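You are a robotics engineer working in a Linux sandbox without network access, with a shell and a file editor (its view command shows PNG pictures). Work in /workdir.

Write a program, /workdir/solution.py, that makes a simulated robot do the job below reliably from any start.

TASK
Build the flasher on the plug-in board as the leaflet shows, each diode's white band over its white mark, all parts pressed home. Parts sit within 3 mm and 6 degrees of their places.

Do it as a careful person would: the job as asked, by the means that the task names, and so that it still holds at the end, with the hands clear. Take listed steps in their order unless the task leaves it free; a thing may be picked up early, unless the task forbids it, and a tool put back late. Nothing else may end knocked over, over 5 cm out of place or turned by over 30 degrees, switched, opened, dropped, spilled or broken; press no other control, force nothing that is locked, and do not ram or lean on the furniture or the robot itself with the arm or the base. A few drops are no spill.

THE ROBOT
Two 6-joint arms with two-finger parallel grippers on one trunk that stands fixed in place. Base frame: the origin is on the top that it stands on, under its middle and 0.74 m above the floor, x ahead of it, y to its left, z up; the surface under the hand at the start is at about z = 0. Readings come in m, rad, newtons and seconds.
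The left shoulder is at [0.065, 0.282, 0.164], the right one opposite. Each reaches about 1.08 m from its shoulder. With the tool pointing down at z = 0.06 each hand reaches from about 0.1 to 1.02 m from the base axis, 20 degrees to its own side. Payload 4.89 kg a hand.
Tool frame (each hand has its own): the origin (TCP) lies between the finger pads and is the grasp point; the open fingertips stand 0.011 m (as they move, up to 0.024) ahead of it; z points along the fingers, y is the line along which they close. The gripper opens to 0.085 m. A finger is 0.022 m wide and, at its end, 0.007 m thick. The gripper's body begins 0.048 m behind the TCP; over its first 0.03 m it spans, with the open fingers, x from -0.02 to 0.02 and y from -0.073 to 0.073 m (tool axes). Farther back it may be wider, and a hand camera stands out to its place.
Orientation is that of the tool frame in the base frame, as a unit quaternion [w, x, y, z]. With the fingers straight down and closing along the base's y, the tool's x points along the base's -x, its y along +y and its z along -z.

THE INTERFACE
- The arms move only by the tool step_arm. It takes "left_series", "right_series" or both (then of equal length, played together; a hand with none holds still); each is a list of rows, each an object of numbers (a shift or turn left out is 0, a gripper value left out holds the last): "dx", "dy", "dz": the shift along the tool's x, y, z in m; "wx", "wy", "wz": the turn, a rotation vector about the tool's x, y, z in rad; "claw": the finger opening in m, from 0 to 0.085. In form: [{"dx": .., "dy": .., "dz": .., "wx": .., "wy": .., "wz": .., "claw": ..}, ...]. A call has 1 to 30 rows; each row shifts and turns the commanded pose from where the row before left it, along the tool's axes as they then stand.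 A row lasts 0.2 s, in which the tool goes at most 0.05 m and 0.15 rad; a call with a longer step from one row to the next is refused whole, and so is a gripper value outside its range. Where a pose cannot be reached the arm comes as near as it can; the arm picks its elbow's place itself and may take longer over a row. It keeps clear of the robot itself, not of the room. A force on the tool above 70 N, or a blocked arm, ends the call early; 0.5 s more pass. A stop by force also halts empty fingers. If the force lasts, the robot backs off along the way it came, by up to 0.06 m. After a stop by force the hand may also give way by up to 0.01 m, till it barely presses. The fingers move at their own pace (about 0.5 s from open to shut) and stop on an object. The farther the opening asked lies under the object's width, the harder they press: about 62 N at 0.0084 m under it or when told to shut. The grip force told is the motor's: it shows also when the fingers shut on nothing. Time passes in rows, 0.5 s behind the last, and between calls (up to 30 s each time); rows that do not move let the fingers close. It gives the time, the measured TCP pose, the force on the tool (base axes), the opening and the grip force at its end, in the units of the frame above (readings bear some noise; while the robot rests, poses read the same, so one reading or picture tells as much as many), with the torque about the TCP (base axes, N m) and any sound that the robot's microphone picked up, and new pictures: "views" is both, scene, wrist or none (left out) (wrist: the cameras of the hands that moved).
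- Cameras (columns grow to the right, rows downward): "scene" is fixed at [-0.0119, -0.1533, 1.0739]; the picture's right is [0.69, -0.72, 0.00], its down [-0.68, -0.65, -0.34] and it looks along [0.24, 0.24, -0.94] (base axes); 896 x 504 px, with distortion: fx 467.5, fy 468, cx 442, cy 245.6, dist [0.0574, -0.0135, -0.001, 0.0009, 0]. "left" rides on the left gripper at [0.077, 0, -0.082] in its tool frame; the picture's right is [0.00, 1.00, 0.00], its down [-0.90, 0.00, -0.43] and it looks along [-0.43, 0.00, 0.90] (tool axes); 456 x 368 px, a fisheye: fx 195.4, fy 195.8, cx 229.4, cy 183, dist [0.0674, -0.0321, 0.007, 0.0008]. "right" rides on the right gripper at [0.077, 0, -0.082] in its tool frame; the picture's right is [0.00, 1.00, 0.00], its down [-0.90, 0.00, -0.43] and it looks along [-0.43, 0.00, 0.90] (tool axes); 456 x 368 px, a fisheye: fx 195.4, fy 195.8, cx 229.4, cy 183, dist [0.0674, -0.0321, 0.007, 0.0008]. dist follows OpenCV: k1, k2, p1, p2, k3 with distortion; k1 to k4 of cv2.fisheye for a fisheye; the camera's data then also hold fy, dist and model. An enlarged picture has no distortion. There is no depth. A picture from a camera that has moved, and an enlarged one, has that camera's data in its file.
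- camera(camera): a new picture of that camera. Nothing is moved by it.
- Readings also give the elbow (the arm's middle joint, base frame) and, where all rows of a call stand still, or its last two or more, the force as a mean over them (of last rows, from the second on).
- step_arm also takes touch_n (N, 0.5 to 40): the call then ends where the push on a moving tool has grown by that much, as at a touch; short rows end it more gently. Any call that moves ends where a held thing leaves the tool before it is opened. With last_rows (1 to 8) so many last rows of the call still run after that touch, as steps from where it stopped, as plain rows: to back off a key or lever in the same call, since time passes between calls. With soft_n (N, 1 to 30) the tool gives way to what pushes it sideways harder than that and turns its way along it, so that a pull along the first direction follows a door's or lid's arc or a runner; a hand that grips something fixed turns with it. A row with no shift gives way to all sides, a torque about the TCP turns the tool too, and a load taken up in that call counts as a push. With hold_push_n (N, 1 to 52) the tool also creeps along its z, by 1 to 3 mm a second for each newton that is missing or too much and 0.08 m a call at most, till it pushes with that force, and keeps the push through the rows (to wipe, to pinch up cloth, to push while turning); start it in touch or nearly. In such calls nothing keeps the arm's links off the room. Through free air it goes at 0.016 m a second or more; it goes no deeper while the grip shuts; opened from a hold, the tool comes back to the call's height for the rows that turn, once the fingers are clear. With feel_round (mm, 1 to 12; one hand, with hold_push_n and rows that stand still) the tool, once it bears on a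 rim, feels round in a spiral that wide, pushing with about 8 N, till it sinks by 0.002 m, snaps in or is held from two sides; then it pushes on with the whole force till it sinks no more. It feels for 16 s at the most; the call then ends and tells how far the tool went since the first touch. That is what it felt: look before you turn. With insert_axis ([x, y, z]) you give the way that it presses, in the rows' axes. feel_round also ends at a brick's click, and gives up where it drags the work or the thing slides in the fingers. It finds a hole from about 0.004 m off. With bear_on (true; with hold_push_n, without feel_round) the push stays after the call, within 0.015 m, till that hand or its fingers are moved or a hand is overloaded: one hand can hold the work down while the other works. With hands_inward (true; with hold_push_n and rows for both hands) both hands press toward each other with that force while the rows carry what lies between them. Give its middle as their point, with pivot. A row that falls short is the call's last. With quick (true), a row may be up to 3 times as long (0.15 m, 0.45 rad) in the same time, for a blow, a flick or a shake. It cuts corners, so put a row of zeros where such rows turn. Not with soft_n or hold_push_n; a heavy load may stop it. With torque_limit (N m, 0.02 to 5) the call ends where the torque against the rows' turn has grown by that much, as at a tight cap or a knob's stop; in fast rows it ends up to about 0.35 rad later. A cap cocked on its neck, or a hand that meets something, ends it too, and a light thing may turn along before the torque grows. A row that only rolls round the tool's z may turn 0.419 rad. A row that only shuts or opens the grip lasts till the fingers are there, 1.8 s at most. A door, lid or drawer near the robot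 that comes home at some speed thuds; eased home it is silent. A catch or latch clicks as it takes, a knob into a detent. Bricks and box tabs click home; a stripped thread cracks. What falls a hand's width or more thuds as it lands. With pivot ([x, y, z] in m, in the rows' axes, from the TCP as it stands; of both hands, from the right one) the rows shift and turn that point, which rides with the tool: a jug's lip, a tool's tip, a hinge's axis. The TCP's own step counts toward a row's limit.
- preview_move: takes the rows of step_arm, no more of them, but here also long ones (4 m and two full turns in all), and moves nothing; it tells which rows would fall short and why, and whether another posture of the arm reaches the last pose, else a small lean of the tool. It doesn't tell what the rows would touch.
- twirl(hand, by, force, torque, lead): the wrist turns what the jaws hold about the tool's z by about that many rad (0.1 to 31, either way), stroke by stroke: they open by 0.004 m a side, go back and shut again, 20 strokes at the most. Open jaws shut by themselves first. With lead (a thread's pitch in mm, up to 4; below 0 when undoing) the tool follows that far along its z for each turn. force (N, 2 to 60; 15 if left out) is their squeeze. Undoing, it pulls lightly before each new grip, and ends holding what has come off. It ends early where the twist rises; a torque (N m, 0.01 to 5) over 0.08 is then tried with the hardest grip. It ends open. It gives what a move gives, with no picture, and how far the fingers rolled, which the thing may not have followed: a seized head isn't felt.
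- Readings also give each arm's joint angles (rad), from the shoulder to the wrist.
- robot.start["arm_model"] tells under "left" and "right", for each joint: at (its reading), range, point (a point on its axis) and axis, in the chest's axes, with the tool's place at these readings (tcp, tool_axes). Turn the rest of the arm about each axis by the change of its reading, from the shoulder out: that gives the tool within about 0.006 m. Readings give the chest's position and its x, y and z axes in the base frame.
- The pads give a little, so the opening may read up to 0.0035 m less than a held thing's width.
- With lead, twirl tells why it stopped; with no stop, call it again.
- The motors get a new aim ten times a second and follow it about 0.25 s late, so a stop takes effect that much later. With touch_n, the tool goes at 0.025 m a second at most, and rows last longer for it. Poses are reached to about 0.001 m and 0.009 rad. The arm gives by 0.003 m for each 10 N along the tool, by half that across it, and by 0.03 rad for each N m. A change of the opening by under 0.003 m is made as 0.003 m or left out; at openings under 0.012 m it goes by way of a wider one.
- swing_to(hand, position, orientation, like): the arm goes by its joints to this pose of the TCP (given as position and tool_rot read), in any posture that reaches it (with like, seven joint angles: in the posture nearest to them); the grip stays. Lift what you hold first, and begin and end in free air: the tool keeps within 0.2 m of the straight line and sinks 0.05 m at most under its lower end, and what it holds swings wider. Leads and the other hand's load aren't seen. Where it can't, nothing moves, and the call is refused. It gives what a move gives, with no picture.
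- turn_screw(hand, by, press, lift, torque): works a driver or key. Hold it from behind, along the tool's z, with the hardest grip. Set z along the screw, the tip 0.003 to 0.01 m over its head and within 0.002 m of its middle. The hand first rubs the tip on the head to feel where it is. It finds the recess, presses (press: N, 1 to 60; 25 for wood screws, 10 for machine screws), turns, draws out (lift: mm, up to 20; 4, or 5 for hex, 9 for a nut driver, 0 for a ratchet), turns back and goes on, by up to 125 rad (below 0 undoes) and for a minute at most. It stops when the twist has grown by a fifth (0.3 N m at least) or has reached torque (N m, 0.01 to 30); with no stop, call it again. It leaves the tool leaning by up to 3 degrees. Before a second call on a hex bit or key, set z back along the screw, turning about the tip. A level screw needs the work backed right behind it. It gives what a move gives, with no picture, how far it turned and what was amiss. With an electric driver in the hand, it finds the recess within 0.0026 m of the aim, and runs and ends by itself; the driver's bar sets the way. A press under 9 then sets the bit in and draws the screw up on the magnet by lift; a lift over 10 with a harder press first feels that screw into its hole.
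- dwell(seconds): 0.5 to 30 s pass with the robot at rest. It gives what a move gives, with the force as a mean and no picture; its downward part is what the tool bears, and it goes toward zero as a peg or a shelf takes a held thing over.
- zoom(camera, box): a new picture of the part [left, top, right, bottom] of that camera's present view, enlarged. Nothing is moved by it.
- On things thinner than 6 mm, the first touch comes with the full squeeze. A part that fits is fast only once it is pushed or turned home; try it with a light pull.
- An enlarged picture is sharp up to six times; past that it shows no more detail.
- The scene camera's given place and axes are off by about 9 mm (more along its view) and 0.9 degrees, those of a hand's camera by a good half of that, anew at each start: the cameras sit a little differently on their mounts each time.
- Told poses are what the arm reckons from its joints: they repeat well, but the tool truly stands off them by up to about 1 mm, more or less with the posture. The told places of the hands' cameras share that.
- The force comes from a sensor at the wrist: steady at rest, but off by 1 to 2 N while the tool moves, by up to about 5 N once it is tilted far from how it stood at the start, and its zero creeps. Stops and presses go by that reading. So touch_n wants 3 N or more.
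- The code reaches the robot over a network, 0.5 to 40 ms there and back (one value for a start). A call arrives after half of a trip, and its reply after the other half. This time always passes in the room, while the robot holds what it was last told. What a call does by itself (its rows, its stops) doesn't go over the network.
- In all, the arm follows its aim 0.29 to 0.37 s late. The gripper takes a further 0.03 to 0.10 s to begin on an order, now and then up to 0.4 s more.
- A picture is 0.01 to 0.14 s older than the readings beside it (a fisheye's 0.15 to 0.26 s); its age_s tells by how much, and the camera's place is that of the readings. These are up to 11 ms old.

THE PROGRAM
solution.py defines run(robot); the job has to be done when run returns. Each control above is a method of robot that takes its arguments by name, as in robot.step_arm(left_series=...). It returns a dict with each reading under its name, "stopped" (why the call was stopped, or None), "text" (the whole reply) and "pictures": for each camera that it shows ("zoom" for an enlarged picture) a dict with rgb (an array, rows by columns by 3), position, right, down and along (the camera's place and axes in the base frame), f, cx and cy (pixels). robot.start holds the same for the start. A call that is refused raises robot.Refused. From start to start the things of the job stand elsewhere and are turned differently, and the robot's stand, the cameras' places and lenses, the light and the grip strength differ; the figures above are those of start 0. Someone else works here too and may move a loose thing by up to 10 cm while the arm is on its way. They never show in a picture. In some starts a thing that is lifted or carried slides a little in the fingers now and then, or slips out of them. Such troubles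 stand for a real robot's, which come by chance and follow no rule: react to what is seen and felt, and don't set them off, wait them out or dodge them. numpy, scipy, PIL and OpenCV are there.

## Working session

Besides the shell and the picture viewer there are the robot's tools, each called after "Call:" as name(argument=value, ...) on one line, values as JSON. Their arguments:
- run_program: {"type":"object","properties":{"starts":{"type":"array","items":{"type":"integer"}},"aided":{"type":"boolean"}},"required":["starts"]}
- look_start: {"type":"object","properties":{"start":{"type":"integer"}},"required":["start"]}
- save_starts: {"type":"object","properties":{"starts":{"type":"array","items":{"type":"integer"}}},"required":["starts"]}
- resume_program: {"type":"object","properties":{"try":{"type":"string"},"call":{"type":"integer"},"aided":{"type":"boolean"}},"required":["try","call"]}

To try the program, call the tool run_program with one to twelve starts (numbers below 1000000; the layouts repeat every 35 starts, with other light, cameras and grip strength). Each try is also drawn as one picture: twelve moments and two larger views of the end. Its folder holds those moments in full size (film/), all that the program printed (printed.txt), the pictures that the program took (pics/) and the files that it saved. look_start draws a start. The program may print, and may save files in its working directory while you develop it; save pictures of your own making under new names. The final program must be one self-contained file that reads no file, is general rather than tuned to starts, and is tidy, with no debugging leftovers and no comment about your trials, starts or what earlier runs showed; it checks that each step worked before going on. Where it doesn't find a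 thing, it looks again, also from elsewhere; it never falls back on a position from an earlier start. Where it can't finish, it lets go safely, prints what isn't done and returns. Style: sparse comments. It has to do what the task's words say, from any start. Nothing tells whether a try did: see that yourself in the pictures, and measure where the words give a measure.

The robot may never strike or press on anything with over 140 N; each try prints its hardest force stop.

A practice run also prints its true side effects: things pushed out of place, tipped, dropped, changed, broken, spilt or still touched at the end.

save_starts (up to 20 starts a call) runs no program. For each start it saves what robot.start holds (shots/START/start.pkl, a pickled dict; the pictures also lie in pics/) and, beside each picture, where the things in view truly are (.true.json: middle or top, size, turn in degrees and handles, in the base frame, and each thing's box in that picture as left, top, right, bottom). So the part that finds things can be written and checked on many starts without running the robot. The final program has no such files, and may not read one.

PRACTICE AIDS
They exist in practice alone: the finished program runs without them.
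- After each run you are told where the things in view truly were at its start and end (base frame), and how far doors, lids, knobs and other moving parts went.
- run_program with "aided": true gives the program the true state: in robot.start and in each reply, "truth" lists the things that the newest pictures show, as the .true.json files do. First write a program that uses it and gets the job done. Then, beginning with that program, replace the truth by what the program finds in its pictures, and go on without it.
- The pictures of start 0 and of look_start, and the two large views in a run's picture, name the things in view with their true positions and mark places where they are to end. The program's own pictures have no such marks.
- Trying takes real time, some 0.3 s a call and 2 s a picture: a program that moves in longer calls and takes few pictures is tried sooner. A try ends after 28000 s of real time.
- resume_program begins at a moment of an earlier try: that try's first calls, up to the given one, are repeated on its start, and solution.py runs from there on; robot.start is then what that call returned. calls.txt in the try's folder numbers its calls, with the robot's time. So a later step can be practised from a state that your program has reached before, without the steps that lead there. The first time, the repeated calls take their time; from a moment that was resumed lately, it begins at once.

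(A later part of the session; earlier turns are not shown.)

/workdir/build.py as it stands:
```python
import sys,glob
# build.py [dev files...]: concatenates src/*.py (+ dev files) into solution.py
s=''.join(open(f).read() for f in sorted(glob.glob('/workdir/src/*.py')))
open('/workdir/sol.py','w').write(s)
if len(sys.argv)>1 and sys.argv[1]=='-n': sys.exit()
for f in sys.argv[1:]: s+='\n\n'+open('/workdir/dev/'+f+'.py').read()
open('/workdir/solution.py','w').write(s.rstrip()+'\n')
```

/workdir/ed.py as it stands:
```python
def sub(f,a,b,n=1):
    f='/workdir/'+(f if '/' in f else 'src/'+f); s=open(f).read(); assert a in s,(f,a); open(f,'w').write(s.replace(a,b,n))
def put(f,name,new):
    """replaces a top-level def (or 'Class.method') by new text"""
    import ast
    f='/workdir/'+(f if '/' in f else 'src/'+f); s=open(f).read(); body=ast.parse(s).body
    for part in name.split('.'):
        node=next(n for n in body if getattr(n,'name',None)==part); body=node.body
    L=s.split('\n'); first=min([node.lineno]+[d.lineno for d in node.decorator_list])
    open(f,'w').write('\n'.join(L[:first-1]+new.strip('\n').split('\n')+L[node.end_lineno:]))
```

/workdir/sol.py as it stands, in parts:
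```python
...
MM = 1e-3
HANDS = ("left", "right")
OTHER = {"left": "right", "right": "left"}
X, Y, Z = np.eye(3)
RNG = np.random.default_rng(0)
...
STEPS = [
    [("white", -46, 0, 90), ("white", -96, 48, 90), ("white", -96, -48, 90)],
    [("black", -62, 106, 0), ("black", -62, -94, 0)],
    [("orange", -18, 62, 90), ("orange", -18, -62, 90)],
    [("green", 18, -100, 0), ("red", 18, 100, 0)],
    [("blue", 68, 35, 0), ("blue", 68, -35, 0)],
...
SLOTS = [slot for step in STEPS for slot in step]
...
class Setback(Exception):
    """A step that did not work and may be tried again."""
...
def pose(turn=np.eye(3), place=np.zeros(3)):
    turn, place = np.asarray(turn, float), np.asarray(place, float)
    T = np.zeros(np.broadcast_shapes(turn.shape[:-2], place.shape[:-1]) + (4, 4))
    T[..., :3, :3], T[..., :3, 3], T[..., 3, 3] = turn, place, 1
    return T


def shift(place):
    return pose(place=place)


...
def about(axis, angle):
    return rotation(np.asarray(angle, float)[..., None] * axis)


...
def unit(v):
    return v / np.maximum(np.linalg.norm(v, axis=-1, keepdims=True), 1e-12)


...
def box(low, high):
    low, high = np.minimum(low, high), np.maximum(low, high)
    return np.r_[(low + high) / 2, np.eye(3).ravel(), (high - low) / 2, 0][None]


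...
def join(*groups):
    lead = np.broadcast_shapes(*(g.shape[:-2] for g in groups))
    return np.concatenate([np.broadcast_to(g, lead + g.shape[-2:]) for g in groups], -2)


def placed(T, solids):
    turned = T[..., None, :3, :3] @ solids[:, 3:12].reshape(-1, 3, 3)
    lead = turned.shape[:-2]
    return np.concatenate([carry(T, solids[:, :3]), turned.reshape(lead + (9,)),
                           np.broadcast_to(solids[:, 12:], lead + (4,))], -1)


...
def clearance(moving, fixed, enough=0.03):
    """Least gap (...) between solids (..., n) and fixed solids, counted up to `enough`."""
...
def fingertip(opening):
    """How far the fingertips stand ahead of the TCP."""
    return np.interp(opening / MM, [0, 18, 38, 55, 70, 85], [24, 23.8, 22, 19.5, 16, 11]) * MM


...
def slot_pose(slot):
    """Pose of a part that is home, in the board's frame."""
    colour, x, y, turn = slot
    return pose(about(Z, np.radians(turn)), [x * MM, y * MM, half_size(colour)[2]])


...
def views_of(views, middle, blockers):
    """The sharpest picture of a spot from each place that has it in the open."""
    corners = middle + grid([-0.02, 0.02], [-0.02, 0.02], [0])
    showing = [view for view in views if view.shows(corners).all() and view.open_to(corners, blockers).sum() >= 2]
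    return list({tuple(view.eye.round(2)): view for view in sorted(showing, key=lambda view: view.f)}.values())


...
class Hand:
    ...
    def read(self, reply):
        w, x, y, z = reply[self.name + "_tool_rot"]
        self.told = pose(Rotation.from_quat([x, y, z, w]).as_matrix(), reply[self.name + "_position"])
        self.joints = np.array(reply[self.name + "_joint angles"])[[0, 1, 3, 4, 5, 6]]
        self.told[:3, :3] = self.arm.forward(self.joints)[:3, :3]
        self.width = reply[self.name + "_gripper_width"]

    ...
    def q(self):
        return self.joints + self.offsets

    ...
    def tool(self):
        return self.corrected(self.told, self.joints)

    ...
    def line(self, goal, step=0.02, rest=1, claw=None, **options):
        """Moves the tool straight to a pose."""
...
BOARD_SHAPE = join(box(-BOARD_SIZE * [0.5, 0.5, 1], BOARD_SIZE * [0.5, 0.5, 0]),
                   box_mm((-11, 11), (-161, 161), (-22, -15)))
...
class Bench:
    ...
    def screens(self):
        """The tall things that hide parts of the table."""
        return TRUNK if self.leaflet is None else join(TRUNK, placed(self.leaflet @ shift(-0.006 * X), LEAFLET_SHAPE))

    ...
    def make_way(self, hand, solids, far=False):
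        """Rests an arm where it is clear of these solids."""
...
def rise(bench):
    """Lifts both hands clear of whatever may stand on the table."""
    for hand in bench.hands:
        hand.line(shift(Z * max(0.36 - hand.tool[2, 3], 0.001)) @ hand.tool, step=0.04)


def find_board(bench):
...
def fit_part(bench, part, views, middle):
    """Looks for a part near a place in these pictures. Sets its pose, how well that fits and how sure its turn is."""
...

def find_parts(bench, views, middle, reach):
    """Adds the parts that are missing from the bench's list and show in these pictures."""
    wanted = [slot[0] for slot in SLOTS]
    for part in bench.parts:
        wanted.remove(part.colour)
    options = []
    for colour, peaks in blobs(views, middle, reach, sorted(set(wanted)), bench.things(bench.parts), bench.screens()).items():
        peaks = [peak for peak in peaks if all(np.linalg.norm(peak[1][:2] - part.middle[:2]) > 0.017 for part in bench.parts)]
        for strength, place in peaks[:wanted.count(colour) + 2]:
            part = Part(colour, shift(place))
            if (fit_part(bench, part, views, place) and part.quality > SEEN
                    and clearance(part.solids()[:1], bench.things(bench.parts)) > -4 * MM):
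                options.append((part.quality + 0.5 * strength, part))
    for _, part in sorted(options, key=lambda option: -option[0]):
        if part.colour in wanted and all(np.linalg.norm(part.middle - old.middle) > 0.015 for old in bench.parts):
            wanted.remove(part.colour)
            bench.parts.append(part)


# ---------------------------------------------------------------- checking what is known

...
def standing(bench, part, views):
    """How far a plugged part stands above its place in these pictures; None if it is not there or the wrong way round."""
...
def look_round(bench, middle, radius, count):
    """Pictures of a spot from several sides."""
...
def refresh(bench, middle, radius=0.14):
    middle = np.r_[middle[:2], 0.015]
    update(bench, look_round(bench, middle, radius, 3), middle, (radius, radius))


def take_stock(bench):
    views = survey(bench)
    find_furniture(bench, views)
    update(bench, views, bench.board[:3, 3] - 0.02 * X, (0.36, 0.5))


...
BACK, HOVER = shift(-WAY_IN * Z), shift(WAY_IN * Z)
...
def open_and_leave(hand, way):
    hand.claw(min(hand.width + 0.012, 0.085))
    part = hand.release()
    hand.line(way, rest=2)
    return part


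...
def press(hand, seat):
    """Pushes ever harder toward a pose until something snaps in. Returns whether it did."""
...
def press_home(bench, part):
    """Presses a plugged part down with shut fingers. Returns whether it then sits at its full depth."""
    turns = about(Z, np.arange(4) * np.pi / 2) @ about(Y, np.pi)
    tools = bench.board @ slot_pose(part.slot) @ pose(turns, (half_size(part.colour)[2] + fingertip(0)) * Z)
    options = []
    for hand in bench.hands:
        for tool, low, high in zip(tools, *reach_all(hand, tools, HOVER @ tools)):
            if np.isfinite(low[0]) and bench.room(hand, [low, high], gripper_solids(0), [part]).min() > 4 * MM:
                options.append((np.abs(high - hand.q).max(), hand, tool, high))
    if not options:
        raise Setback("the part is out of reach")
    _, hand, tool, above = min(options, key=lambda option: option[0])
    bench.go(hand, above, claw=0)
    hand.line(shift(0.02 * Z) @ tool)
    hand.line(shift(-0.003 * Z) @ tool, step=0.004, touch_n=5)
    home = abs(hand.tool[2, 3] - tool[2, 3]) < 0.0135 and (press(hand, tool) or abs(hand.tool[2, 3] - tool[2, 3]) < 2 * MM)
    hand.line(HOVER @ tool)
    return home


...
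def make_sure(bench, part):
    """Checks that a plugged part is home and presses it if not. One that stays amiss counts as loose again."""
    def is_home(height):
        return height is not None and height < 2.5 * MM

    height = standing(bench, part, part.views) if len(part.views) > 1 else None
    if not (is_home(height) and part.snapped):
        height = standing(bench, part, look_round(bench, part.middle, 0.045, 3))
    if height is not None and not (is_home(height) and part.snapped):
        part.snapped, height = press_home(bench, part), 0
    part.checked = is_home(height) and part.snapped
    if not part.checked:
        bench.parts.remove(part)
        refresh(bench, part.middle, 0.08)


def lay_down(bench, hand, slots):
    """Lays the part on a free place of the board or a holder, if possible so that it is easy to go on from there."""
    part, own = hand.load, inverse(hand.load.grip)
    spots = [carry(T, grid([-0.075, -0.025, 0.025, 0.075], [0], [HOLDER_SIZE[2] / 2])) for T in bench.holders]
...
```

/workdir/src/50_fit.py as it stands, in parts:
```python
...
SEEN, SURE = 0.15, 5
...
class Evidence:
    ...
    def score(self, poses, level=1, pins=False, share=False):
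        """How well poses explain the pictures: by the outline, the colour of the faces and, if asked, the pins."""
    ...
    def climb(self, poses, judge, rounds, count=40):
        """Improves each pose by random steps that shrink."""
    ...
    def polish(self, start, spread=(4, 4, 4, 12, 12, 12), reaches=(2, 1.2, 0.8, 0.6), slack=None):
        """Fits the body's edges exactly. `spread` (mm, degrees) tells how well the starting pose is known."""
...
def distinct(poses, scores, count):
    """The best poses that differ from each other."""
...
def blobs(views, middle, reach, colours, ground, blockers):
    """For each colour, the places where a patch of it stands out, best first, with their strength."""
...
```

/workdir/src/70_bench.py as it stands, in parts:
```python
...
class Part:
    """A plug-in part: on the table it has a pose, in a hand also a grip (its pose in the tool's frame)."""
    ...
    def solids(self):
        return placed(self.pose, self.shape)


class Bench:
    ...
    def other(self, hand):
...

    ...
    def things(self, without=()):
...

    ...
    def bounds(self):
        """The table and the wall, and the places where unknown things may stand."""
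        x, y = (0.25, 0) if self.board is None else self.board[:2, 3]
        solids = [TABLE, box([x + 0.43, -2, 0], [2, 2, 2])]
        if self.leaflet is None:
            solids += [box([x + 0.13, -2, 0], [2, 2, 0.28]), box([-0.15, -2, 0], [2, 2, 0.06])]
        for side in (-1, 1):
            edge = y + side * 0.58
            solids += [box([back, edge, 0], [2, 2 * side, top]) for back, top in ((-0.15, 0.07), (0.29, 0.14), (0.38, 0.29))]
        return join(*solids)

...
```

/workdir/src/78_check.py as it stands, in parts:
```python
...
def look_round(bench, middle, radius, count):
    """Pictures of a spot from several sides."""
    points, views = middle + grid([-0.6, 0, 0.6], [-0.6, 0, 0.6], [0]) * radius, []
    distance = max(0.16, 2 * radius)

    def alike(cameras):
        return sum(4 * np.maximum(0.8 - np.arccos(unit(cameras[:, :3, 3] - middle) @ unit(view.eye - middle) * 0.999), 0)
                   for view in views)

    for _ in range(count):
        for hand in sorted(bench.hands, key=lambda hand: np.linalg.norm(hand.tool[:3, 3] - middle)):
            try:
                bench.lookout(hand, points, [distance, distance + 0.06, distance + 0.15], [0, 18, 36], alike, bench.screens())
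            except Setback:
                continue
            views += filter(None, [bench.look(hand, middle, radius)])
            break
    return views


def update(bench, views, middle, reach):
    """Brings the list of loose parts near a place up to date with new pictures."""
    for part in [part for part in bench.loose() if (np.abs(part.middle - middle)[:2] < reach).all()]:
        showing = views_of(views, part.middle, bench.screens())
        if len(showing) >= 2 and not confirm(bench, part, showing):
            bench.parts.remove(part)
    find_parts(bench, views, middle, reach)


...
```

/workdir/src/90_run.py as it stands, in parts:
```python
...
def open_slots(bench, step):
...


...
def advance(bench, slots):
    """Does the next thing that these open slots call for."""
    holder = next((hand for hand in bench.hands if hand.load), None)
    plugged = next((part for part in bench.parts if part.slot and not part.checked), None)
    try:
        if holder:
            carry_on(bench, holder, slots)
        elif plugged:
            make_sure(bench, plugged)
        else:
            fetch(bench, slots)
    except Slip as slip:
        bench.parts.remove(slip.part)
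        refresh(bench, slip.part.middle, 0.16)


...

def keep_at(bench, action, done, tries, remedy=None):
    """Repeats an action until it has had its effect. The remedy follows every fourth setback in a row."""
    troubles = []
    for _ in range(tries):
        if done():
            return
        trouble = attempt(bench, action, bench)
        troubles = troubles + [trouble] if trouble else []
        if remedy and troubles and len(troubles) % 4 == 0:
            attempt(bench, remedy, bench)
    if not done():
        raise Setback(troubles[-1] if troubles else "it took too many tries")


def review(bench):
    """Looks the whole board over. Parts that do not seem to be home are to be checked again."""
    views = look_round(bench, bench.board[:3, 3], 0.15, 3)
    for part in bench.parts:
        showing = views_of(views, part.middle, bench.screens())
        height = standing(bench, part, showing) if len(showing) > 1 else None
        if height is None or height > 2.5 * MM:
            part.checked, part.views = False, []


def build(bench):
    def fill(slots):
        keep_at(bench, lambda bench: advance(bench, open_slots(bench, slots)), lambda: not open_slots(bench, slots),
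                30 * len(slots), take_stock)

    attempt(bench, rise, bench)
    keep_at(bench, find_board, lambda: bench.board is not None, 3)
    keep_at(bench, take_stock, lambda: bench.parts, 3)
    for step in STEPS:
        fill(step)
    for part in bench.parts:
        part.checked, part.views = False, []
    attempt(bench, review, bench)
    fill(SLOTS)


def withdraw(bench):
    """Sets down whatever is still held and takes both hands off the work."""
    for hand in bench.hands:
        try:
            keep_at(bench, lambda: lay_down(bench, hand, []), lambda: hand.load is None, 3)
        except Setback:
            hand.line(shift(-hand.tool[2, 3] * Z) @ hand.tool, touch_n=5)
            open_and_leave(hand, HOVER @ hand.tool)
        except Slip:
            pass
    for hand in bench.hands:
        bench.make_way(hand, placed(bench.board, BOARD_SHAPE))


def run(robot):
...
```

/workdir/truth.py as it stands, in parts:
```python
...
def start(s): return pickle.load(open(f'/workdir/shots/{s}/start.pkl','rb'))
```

```bash
cd /workdir; python3 - <<'E'
from ed import *
put('90_run.py','attempt','''
def attempt(bench, action):
    """Runs an action. Returns what went wrong, if anything did."""
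    try:
        action()
    except (Setback, Slip, bench.robot.Refused, ValueError, IndexError, cv2.error) as trouble:
        return trouble
    return None
''')
put('90_run.py','keep_at','''
def keep_at(bench, action, done, tries, remedy=None):
    """Repeats an action until it has had its effect. The remedy follows every fourth setback in a row."""
    troubles = []
    for _ in range(tries):
        if done():
            return
        trouble = attempt(bench, action)
        troubles = troubles + [trouble] if trouble else []
        if remedy and troubles and len(troubles) % 4 == 0:
            attempt(bench, remedy)
    if not done():
        raise Setback(troubles[-1] if troubles else "it took too many tries")
''')
put('90_run.py','review','''
def review(bench):
    """Looks the whole board over. Parts that do not seem to be home are left to be checked again."""
    plugged = [part for part in bench.parts if part.checked]
    for part in plugged:
        part.checked, part.views = False, []
    views = look_round(bench, bench.board[:3, 3], 0.15, 3)
    for part in plugged:
        showing = views_of(views, part.middle, bench.screens())
        part.checked = len(showing) > 1 and is_home(standing(bench, part, showing))
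''')
put('90_run.py','build','''
def build(bench):
    def fill(slots):
        keep_at(bench, lambda: advance(bench, open_slots(bench, slots)), lambda: not open_slots(bench, slots),
                30 * len(slots), remedy=lambda: take_stock(bench))

    attempt(bench, lambda: rise(bench))
    keep_at(bench, lambda: find_board(bench), lambda: bench.board is not None, 3)
    keep_at(bench, lambda: take_stock(bench), lambda: bench.parts, 3)
    for step in STEPS:
        fill(step)
    attempt(bench, lambda: review(bench))
    fill(SLOTS)
''')
put('90_run.py','withdraw','''
def withdraw(bench):
    """Sets down whatever is still held and takes both hands off the work."""
    def lower(hand):
        hand.line(shift(-hand.tool[2, 3] * Z) @ hand.tool, touch_n=5)
        open_and_leave(hand, HOVER @ hand.tool)

    for hand in bench.hands:
        for set_down in [lambda: lay_down(bench, hand, [])] * 3 + [lambda: lower(hand)]:
            if hand.load is not None:
                attempt(bench, set_down)
    for hand in bench.hands:
        attempt(bench, lambda: bench.make_way(hand, placed(bench.board, BOARD_SHAPE)))
''')
put('85_work.py','make_sure','''
def is_home(height):
    return height is not None and height < 2.5 * MM


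def make_sure(bench, part):
    """Checks that a plugged part is home and presses it if not. One that stays amiss counts as loose again."""
    height = standing(bench, part, part.views) if len(part.views) > 1 else None
    if not (is_home(height) and part.snapped):
        height = standing(bench, part, look_round(bench, part.middle, 0.045, 3))
    if height is not None and not (is_home(height) and part.snapped):
        part.snapped, height = press_home(bench, part), 0
    part.checked = is_home(height) and part.snapped
    if not part.checked:
        bench.parts.remove(part)
        refresh(bench, part.middle, 0.08)
''')
E
python3 build.py -n; awk 'length>120{print FILENAME":"FNR": "$0}' src/*.py; cat > unused.py <<'E'
import ast,collections,re
s=open('/workdir/sol.py').read(); t=ast.parse(s)
names=collections.Counter(re.findall(r'[A-Za-z_]\w*',re.sub(r'""".*?"""|#.*','',s)))
for n in ast.walk(t):
    if isinstance(n,(ast.FunctionDef,ast.ClassDef)) and names[n.name]<2: print('unused def',n.name)
    if isinstance(n,ast.FunctionDef):
        loads={x.id for x in ast.walk(n) if isinstance(x,ast.Name) and isinstance(x.ctx,ast.Load)}
        for x in ast.walk(n):
            if isinstance(x,ast.Name) and isinstance(x.ctx,ast.Store) and x.id not in loads and x.id!='_': print('unused local',n.name,x.id)
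        for a in n.args.args:
            if a.arg not in loads and a.arg!='self': print('unused arg',n.name,a.arg)
for n in t.body:
    if isinstance(n,ast.Assign):
        for x in ast.walk(n):
            if isinstance(x,ast.Name) and isinstance(x.ctx,ast.Store) and names[x.id]<2: print('unused const',x.id)
    if isinstance(n,(ast.Import,ast.ImportFrom)):
        for a in n.names:
            if names[a.asname or a.name]<2: print('unused import',a.name)
st={x.attr for x in ast.walk(t) if isinstance(x,ast.Attribute) and isinstance(x.ctx,ast.Store)}; ld={x.attr for x in ast.walk(t) if isinstance(x,ast.Attribute) and isinstance(x.ctx,ast.Load)}
print('attrs never read',st-ld)
print('blank runs',[s[:m.start()].count('\n') for m in re.finditer(r'\n\n\n\n',s)], 'short gaps',[s[:m.start()].count('\n') for m in re.finditer(r'[^\n]\n\n?(def |class |# ---)',s) if not s[:m.start()+1].split('\n')[-1].startswith(('#','@'))])
E
python3 unused.py
```

```text
src/40_view.py:113:             fine = [(a - c) / (2 * (a - 2 * b + c) - 1e-9) for a, b, c in (match[i - 1:i + 2, j], match[i, j - 1:j + 2])]
src/50_fit.py:87:         column, row = (np.clip(seen[..., k] * scale + self.SIDE / 2 + 0.5, 0, self.SIDE - 1).astype(int) for k in (0, 1))
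src/50_fit.py:142:                 gaps = np.minimum(gaps, np.where(poses[:, 2, 2] > 0.99, np.minimum(ends[:, 0], ends.min(1).clip(0)), ends.min(1)))
src/50_fit.py:143:             return self.score(poses, level, pins) + 2.5 * np.minimum(gaps / MM + 1.5, 0) - pins * np.maximum(gaps / MM - 3, 0)
src/50_fit.py:156:         poses, scores = self.climb(np.concatenate(seeds), judge, [(0, 2.5, 9)] * 3 + [(0, 1.5, 6)] * 2 + [(1, 1, 4)] * 2)
src/50_fit.py:205:             rows, misses, weights, step = np.concatenate(rows), np.concatenate(misses), np.concatenate(weights), 0 * values
src/70_bench.py:81:             solids += [box([back, edge, 0], [2, 2 * side, top]) for back, top in ((-0.15, 0.07), (0.29, 0.14), (0.38, 0.29))]
src/70_bench.py:86:         return join(self.things(without), self.bounds()), join(other.arm.foot, other.solids()) if arm else other.arm.foot
src/76_find.py:24:     for colour, peaks in blobs(views, middle, reach, sorted(set(wanted)), bench.things(bench.parts), bench.screens()).items():
src/76_find.py:25:         peaks = [peak for peak in peaks if all(np.linalg.norm(peak[1][:2] - part.middle[:2]) > 0.017 for part in bench.parts)]
src/78_check.py:80:     """How far a plugged part stands above its place in these pictures; None if it is not there or the wrong way round."""
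src/78_check.py:84:     found = evidence.polish(trials[np.argmax(evidence.score(trials, 0) + evidence.score(trials, 1))], (1, 1, 3, 2, 2, 2))
src/78_check.py:97:         return sum(4 * np.maximum(0.8 - np.arccos(unit(cameras[:, :3, 3] - middle) @ unit(view.eye - middle) * 0.999), 0)
src/78_check.py:103:                 bench.lookout(hand, points, [distance, distance + 0.06, distance + 0.15], [0, 18, 36], alike, bench.screens())
src/80_holds.py:23:         tools = pose(np.stack([x, y, z], -1), z * (depth - fingertip(width))[:, None] + x * offset[:, None] - Z * pins / 2)
src/80_holds.py:52:     return (tools @ shift((low + high)[:, None] / 2 * Y))[good], widths[good], (60 * np.abs(offset) - 80 * depth + 1)[good]
src/80_holds.py:95:     options = [(slot, bench.board @ slot_pose(slot) @ flip) for slot in slots if slot[0] == part.colour for flip in flips]
src/85_work.py:145:     home = abs(hand.tool[2, 3] - tool[2, 3]) < 0.0135 and (press(hand, tool) or abs(hand.tool[2, 3] - tool[2, 3]) < 2 * MM)
src/85_work.py:228:             options.append((cost + 0.1 * np.abs(q[1, k] - hand.q).max() + RNG.random() / 2, places[k], q[:, k], cost < 3))
unused def run
unused const OTHER
attrs never read set()
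blank runs [1913] short gaps []
```

```bash
cd /workdir; python3 - <<'E'
from ed import *
sub('10_head.py','OTHER = {"left": "right", "right": "left"}\n','')
sub('40_view.py','''            fine = [(a - c) / (2 * (a - 2 * b + c) - 1e-9) for a, b, c in (match[i - 1:i + 2, j], match[i, j - 1:j + 2])]
''','''            cuts = match[i - 1:i + 2, j], match[i, j - 1:j + 2]
            fine = [(a - c) / (2 * (a - 2 * b + c) - 1e-9) for a, b, c in cuts]
''')
sub('50_fit.py','''        column, row = (np.clip(seen[..., k] * scale + self.SIDE / 2 + 0.5, 0, self.SIDE - 1).astype(int) for k in (0, 1))
        cells = (np.arange(len(self.views))[:, None, None] * self.SIDE + row) * self.SIDE + column
''','''        x, y = (np.clip(seen[..., k] * scale + self.SIDE / 2 + 0.5, 0, self.SIDE - 1).astype(int) for k in (0, 1))
        cells = (np.arange(len(self.views))[:, None, None] * self.SIDE + y) * self.SIDE + x
''')
sub('50_fit.py','''                gaps = np.minimum(gaps, np.where(poses[:, 2, 2] > 0.99, np.minimum(ends[:, 0], ends.min(1).clip(0)), ends.min(1)))
            return self.score(poses, level, pins) + 2.5 * np.minimum(gaps / MM + 1.5, 0) - pins * np.maximum(gaps / MM - 3, 0)
''','''                upright, lowest = poses[:, 2, 2] > 0.99, ends.min(1)
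                gaps = np.minimum(gaps, np.where(upright, np.minimum(ends[:, 0], lowest.clip(0)), lowest))
            sunk, afloat = np.maximum(-gaps / MM - 1.5, 0), np.maximum(gaps / MM - 3, 0)
            return self.score(poses, level, pins) - 2.5 * sunk - pins * afloat
''')
sub('50_fit.py','''        poses, scores = self.climb(np.concatenate(seeds), judge, [(0, 2.5, 9)] * 3 + [(0, 1.5, 6)] * 2 + [(1, 1, 4)] * 2)
        poses = distinct(poses, scores, 4)
''','''        rounds = [(0, 2.5, 9)] * 3 + [(0, 1.5, 6)] * 2 + [(1, 1, 4)] * 2
        poses = distinct(*self.climb(np.concatenate(seeds), judge, rounds), 4)
''')
sub('50_fit.py','''            rows, misses, weights, step = np.concatenate(rows), np.concatenate(misses), np.concatenate(weights), 0 * values
''','''            rows, misses, weights = map(np.concatenate, (rows, misses, weights))
            step = np.zeros(len(values))
''')
sub('70_bench.py','''            edge = y + side * 0.58
            solids += [box([back, edge, 0], [2, 2 * side, top]) for back, top in ((-0.15, 0.07), (0.29, 0.14), (0.38, 0.29))]
''','''            for back, top in ((-0.15, 0.07), (0.29, 0.14), (0.38, 0.29)):
                solids.append(box([back, y + side * 0.58, 0], [2, 2 * side, top]))
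''')
sub('70_bench.py','''        return join(self.things(without), self.bounds()), join(other.arm.foot, other.solids()) if arm else other.arm.foot
''','''        rival = join(other.arm.foot, other.solids()) if arm else other.arm.foot
        return join(self.things(without), self.bounds()), rival
''')
put('76_find.py','find_parts','''
def find_parts(bench, views, middle, reach):
    """Adds the parts that are missing from the bench's list and show in these pictures."""
    def is_new(place, gap, axes):
        return all(np.linalg.norm((place - part.middle)[:axes]) > gap for part in bench.parts)

    wanted, furniture, options = [slot[0] for slot in SLOTS], bench.things(bench.parts), []
    for part in bench.parts:
        wanted.remove(part.colour)
    for colour, peaks in blobs(views, middle, reach, sorted(set(wanted)), furniture, bench.screens()).items():
        for strength, place in [peak for peak in peaks if is_new(peak[1], 0.017, 2)][:wanted.count(colour) + 2]:
            part = Part(colour, shift(place))
            if (fit_part(bench, part, views, place) and part.quality > SEEN
                    and clearance(part.solids()[:1], furniture) > -4 * MM):
                options.append((part.quality + 0.5 * strength, part))
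    for _, part in sorted(options, key=lambda option: -option[0]):
        if part.colour in wanted and is_new(part.middle, 0.015, 3):
            wanted.remove(part.colour)
            bench.parts.append(part)
''')
sub('78_check.py','''    """How far a plugged part stands above its place in these pictures; None if it is not there or the wrong way round."""''','''    """How far a plugged part stands above its place in these pictures; None if it is absent or the wrong way round."""''')
sub('78_check.py','''    found = evidence.polish(trials[np.argmax(evidence.score(trials, 0) + evidence.score(trials, 1))], (1, 1, 3, 2, 2, 2))
''','''    start = trials[np.argmax(evidence.score(trials, 0) + evidence.score(trials, 1))]
    found = evidence.polish(start, (1, 1, 3, 2, 2, 2))
''')
sub('78_check.py','''    distance = max(0.16, 2 * radius)

    def alike(cameras):
        return sum(4 * np.maximum(0.8 - np.arccos(unit(cameras[:, :3, 3] - middle) @ unit(view.eye - middle) * 0.999), 0)
                   for view in views)
''','''    distances = max(0.16, 2 * radius) + np.array([0, 0.06, 0.15])

    def alike(cameras):
        ways = unit(cameras[:, :3, 3] - middle)
        return sum(4 * np.maximum(0.8 - np.arccos(ways @ unit(view.eye - middle) * 0.999), 0) for view in views)
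''')
sub('78_check.py','[distance, distance + 0.06, distance + 0.15], [0, 18, 36]','distances, [0, 18, 36]')
sub('80_holds.py','''        tools = pose(np.stack([x, y, z], -1), z * (depth - fingertip(width))[:, None] + x * offset[:, None] - Z * pins / 2)
''','''        places = z * (depth - fingertip(width))[:, None] + x * offset[:, None] - Z * pins / 2
        tools = pose(np.stack([x, y, z], -1), places)
''')
sub('80_holds.py','''    return (tools @ shift((low + high)[:, None] / 2 * Y))[good], widths[good], (60 * np.abs(offset) - 80 * depth + 1)[good]
''','''    tools, flaws = tools @ shift((low + high)[:, None] / 2 * Y), 1 + 60 * np.abs(offset) - 80 * depth
    return tools[good], widths[good], flaws[good]
''')
sub('80_holds.py','''    options = [(slot, bench.board @ slot_pose(slot) @ flip) for slot in slots if slot[0] == part.colour for flip in flips]
''','''    options = [(slot, bench.board @ slot_pose(slot) @ flip)
               for slot in slots if slot[0] == part.colour for flip in flips]
''')
sub('85_work.py','''    turns = about(Z, np.arange(4) * np.pi / 2) @ about(Y, np.pi)
    tools = bench.board @ slot_pose(part.slot)''','''    def within(distance):
        return abs(hand.tool[2, 3] - tool[2, 3]) < distance

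    turns = about(Z, np.arange(4) * np.pi / 2) @ about(Y, np.pi)
    tools = bench.board @ slot_pose(part.slot)''')
sub('85_work.py','''    home = abs(hand.tool[2, 3] - tool[2, 3]) < 0.0135 and (press(hand, tool) or abs(hand.tool[2, 3] - tool[2, 3]) < 2 * MM)
''','''    home = within(0.0135) and (press(hand, tool) or within(2 * MM))
''')
sub('85_work.py','''            options.append((cost + 0.1 * np.abs(q[1, k] - hand.q).max() + RNG.random() / 2, places[k], q[:, k], cost < 3))
''','''            effort = 0.1 * np.abs(q[1, k] - hand.q).max() + RNG.random() / 2
            options.append((cost + effort, places[k], q[:, k], cost < 3))
''')
import glob
for f in sorted(glob.glob('src/*.py')):
    s=open(f).read().strip('\n'); open(f,'w').write(s+'\n\n\n')
E
python3 build.py log; awk 'length>120{print FILENAME":"FNR": "$0}' src/*.py; python3 unused.py; wc sol.py; cat t5.py; sed -n 1,30p t7.py
```

```text
unused def run
attrs never read set()
blank runs [] short gaps []
  2051  12681 102414 sol.py
from dv import *
import sys,time
class R: pass
def bench_of(s,run='014'):
    r=R(); r.start=start(s); b=Bench(r); S=with_grey(load_survey(f'runs/{run}_start{s}/survey.pkl')); b.board=S['board']
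    t=time.time(); find_furniture(b,S['views']); t1=time.time()
    o=find_parts(b,S['views'],b.board[:3,3]+[-.02,0,0],(.36,.5)); 
    return b,S,o,(t1-t,time.time()-t1)
if __name__=='__main__':
  ims=[];lab=[]
  for s in map(int,sys.argv[1:] or SURV):
    b,S,o,tt=bench_of(s); T=things(s)
    out=[]
    for h in b.holders:
        t=[t for t in T if t['name']=='parts holder' and np.linalg.norm(t['centre']-h[:3,3])<.1]
        if not t: continue
        t=t[0]
        out.append((((h[:3,3]-t['centre'])[:2]*1e3).round(1).tolist(),round(np.degrees(heading(h))-90-t['yaw'],1)))
    t=[t for t in T if t['name']=='flasher leaflet'][0]
    print(s,len(b.parts),np.round(tt,1),out,'leaf',(carry(inverse(b.leaflet),np.array([t['centre']]))[0,:2]*1e3).round(),round(np.degrees(heading(b.leaflet))-90-t['yaw'],1))
    errs=[]
    for p in b.parts:
        ts=[t for c,t in true_parts(s) if c==p.colour]
        t=min(ts,key=lambda t:np.linalg.norm(t['centre']-p.middle)) if ts else dict(centre=np.zeros(3),tilt=0)
        e=(bbox_centre(p.pose)-t['centre'])*1e3; tilt=np.degrees(np.arccos(p.pose[2,2])); errs.append(np.r_[np.abs(e),abs(tilt-t['tilt'])])
        if np.abs(e).max()>3 or abs(tilt-t['tilt'])>3 or p.lead<6:
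            print('  ',p.colour,len(p.views),e.round(1),round(tilt),t['tilt'],'q',round(p.quality,2),'s',round(p.strength,2),'lead',round(p.lead))
            for v in p.views[:2]: ims.append(draw_part(v,p.colour,p.pose,crop=180)); lab.append(f'{s}{p.colour}')
    print('   med',np.median(errs,0).round(1),'min',np.min([np.r_[p.shares,p.quality] for p in b.parts],0).round(2),'rej',[(p.colour,np.round(p.shares,2).tolist(),round(float(p.strength),2)) for m,p in o if p not in b.parts and min(np.linalg.norm(p.middle-q.middle) for q in b.parts)>.015])
  montage(ims,'v/a.png',8,180,lab)
from t5 import *
import os,copy
def cached(s):
    f=f'v/bench{s}.pkl'
    r=R(); r.start=start(s); b=Bench(r)
    if not os.path.exists(f):
        B=bench_of(s)[0]; pickle.dump((B.board,B.holders,B.leaflet,[(p.colour,p.pose) for p in B.parts]),open(f,'wb'))
    b.board,b.holders,b.leaflet,P=pickle.load(open(f,'rb')); b.parts=[Part(*p) for p in P]
    return b
def desc(k):
    if k is None: return 'NONE'
    w=k.part.pose@k.hold
    return f"{k.part.colour[:3]}:{k.hand.name[0]}{'r' if k.width is None else 'xyz'[np.abs(k.hold[:3,1]).argmax()]}{k.cost:.1f}"+(f"/{np.degrees(np.arccos(-w[2,2])):.0f}d" if w[2,2]>-.99 else '')
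if __name__=='__main__':
  for s in map(int,sys.argv[1:] or SURV):
    b=cached(s); out=[]; t=time.time()
    for step in STEPS:
        slots=list(step)
        while slots:
            ps=[p for p in b.parts if p.slot is None and p.colour in [x[0] for x in slots]]
            ks=[plan_pick(b,p,slots) for p in ps]
            k=min(filter(None,ks),key=lambda k:k.cost,default=None)
            out.append(desc(k) if k else ps[0].colour+' NONE')
            p=k.part if k else ps[0]
            sl=[x for x in slots if x[0]==p.colour]
            if k:
                ok=[x[0] for H,w in zip(*top_holds(p.colour)) for x in seats(b,b.other(k.hand),p,slots,H,w)]
                sl=ok or sl
            p.slot=sl[0]; slots.remove(sl[0]); p.pose=b.board@slot_pose(sl[0])
    print(s,f'{time.time()-t:.0f}s',' '.join(out))
```

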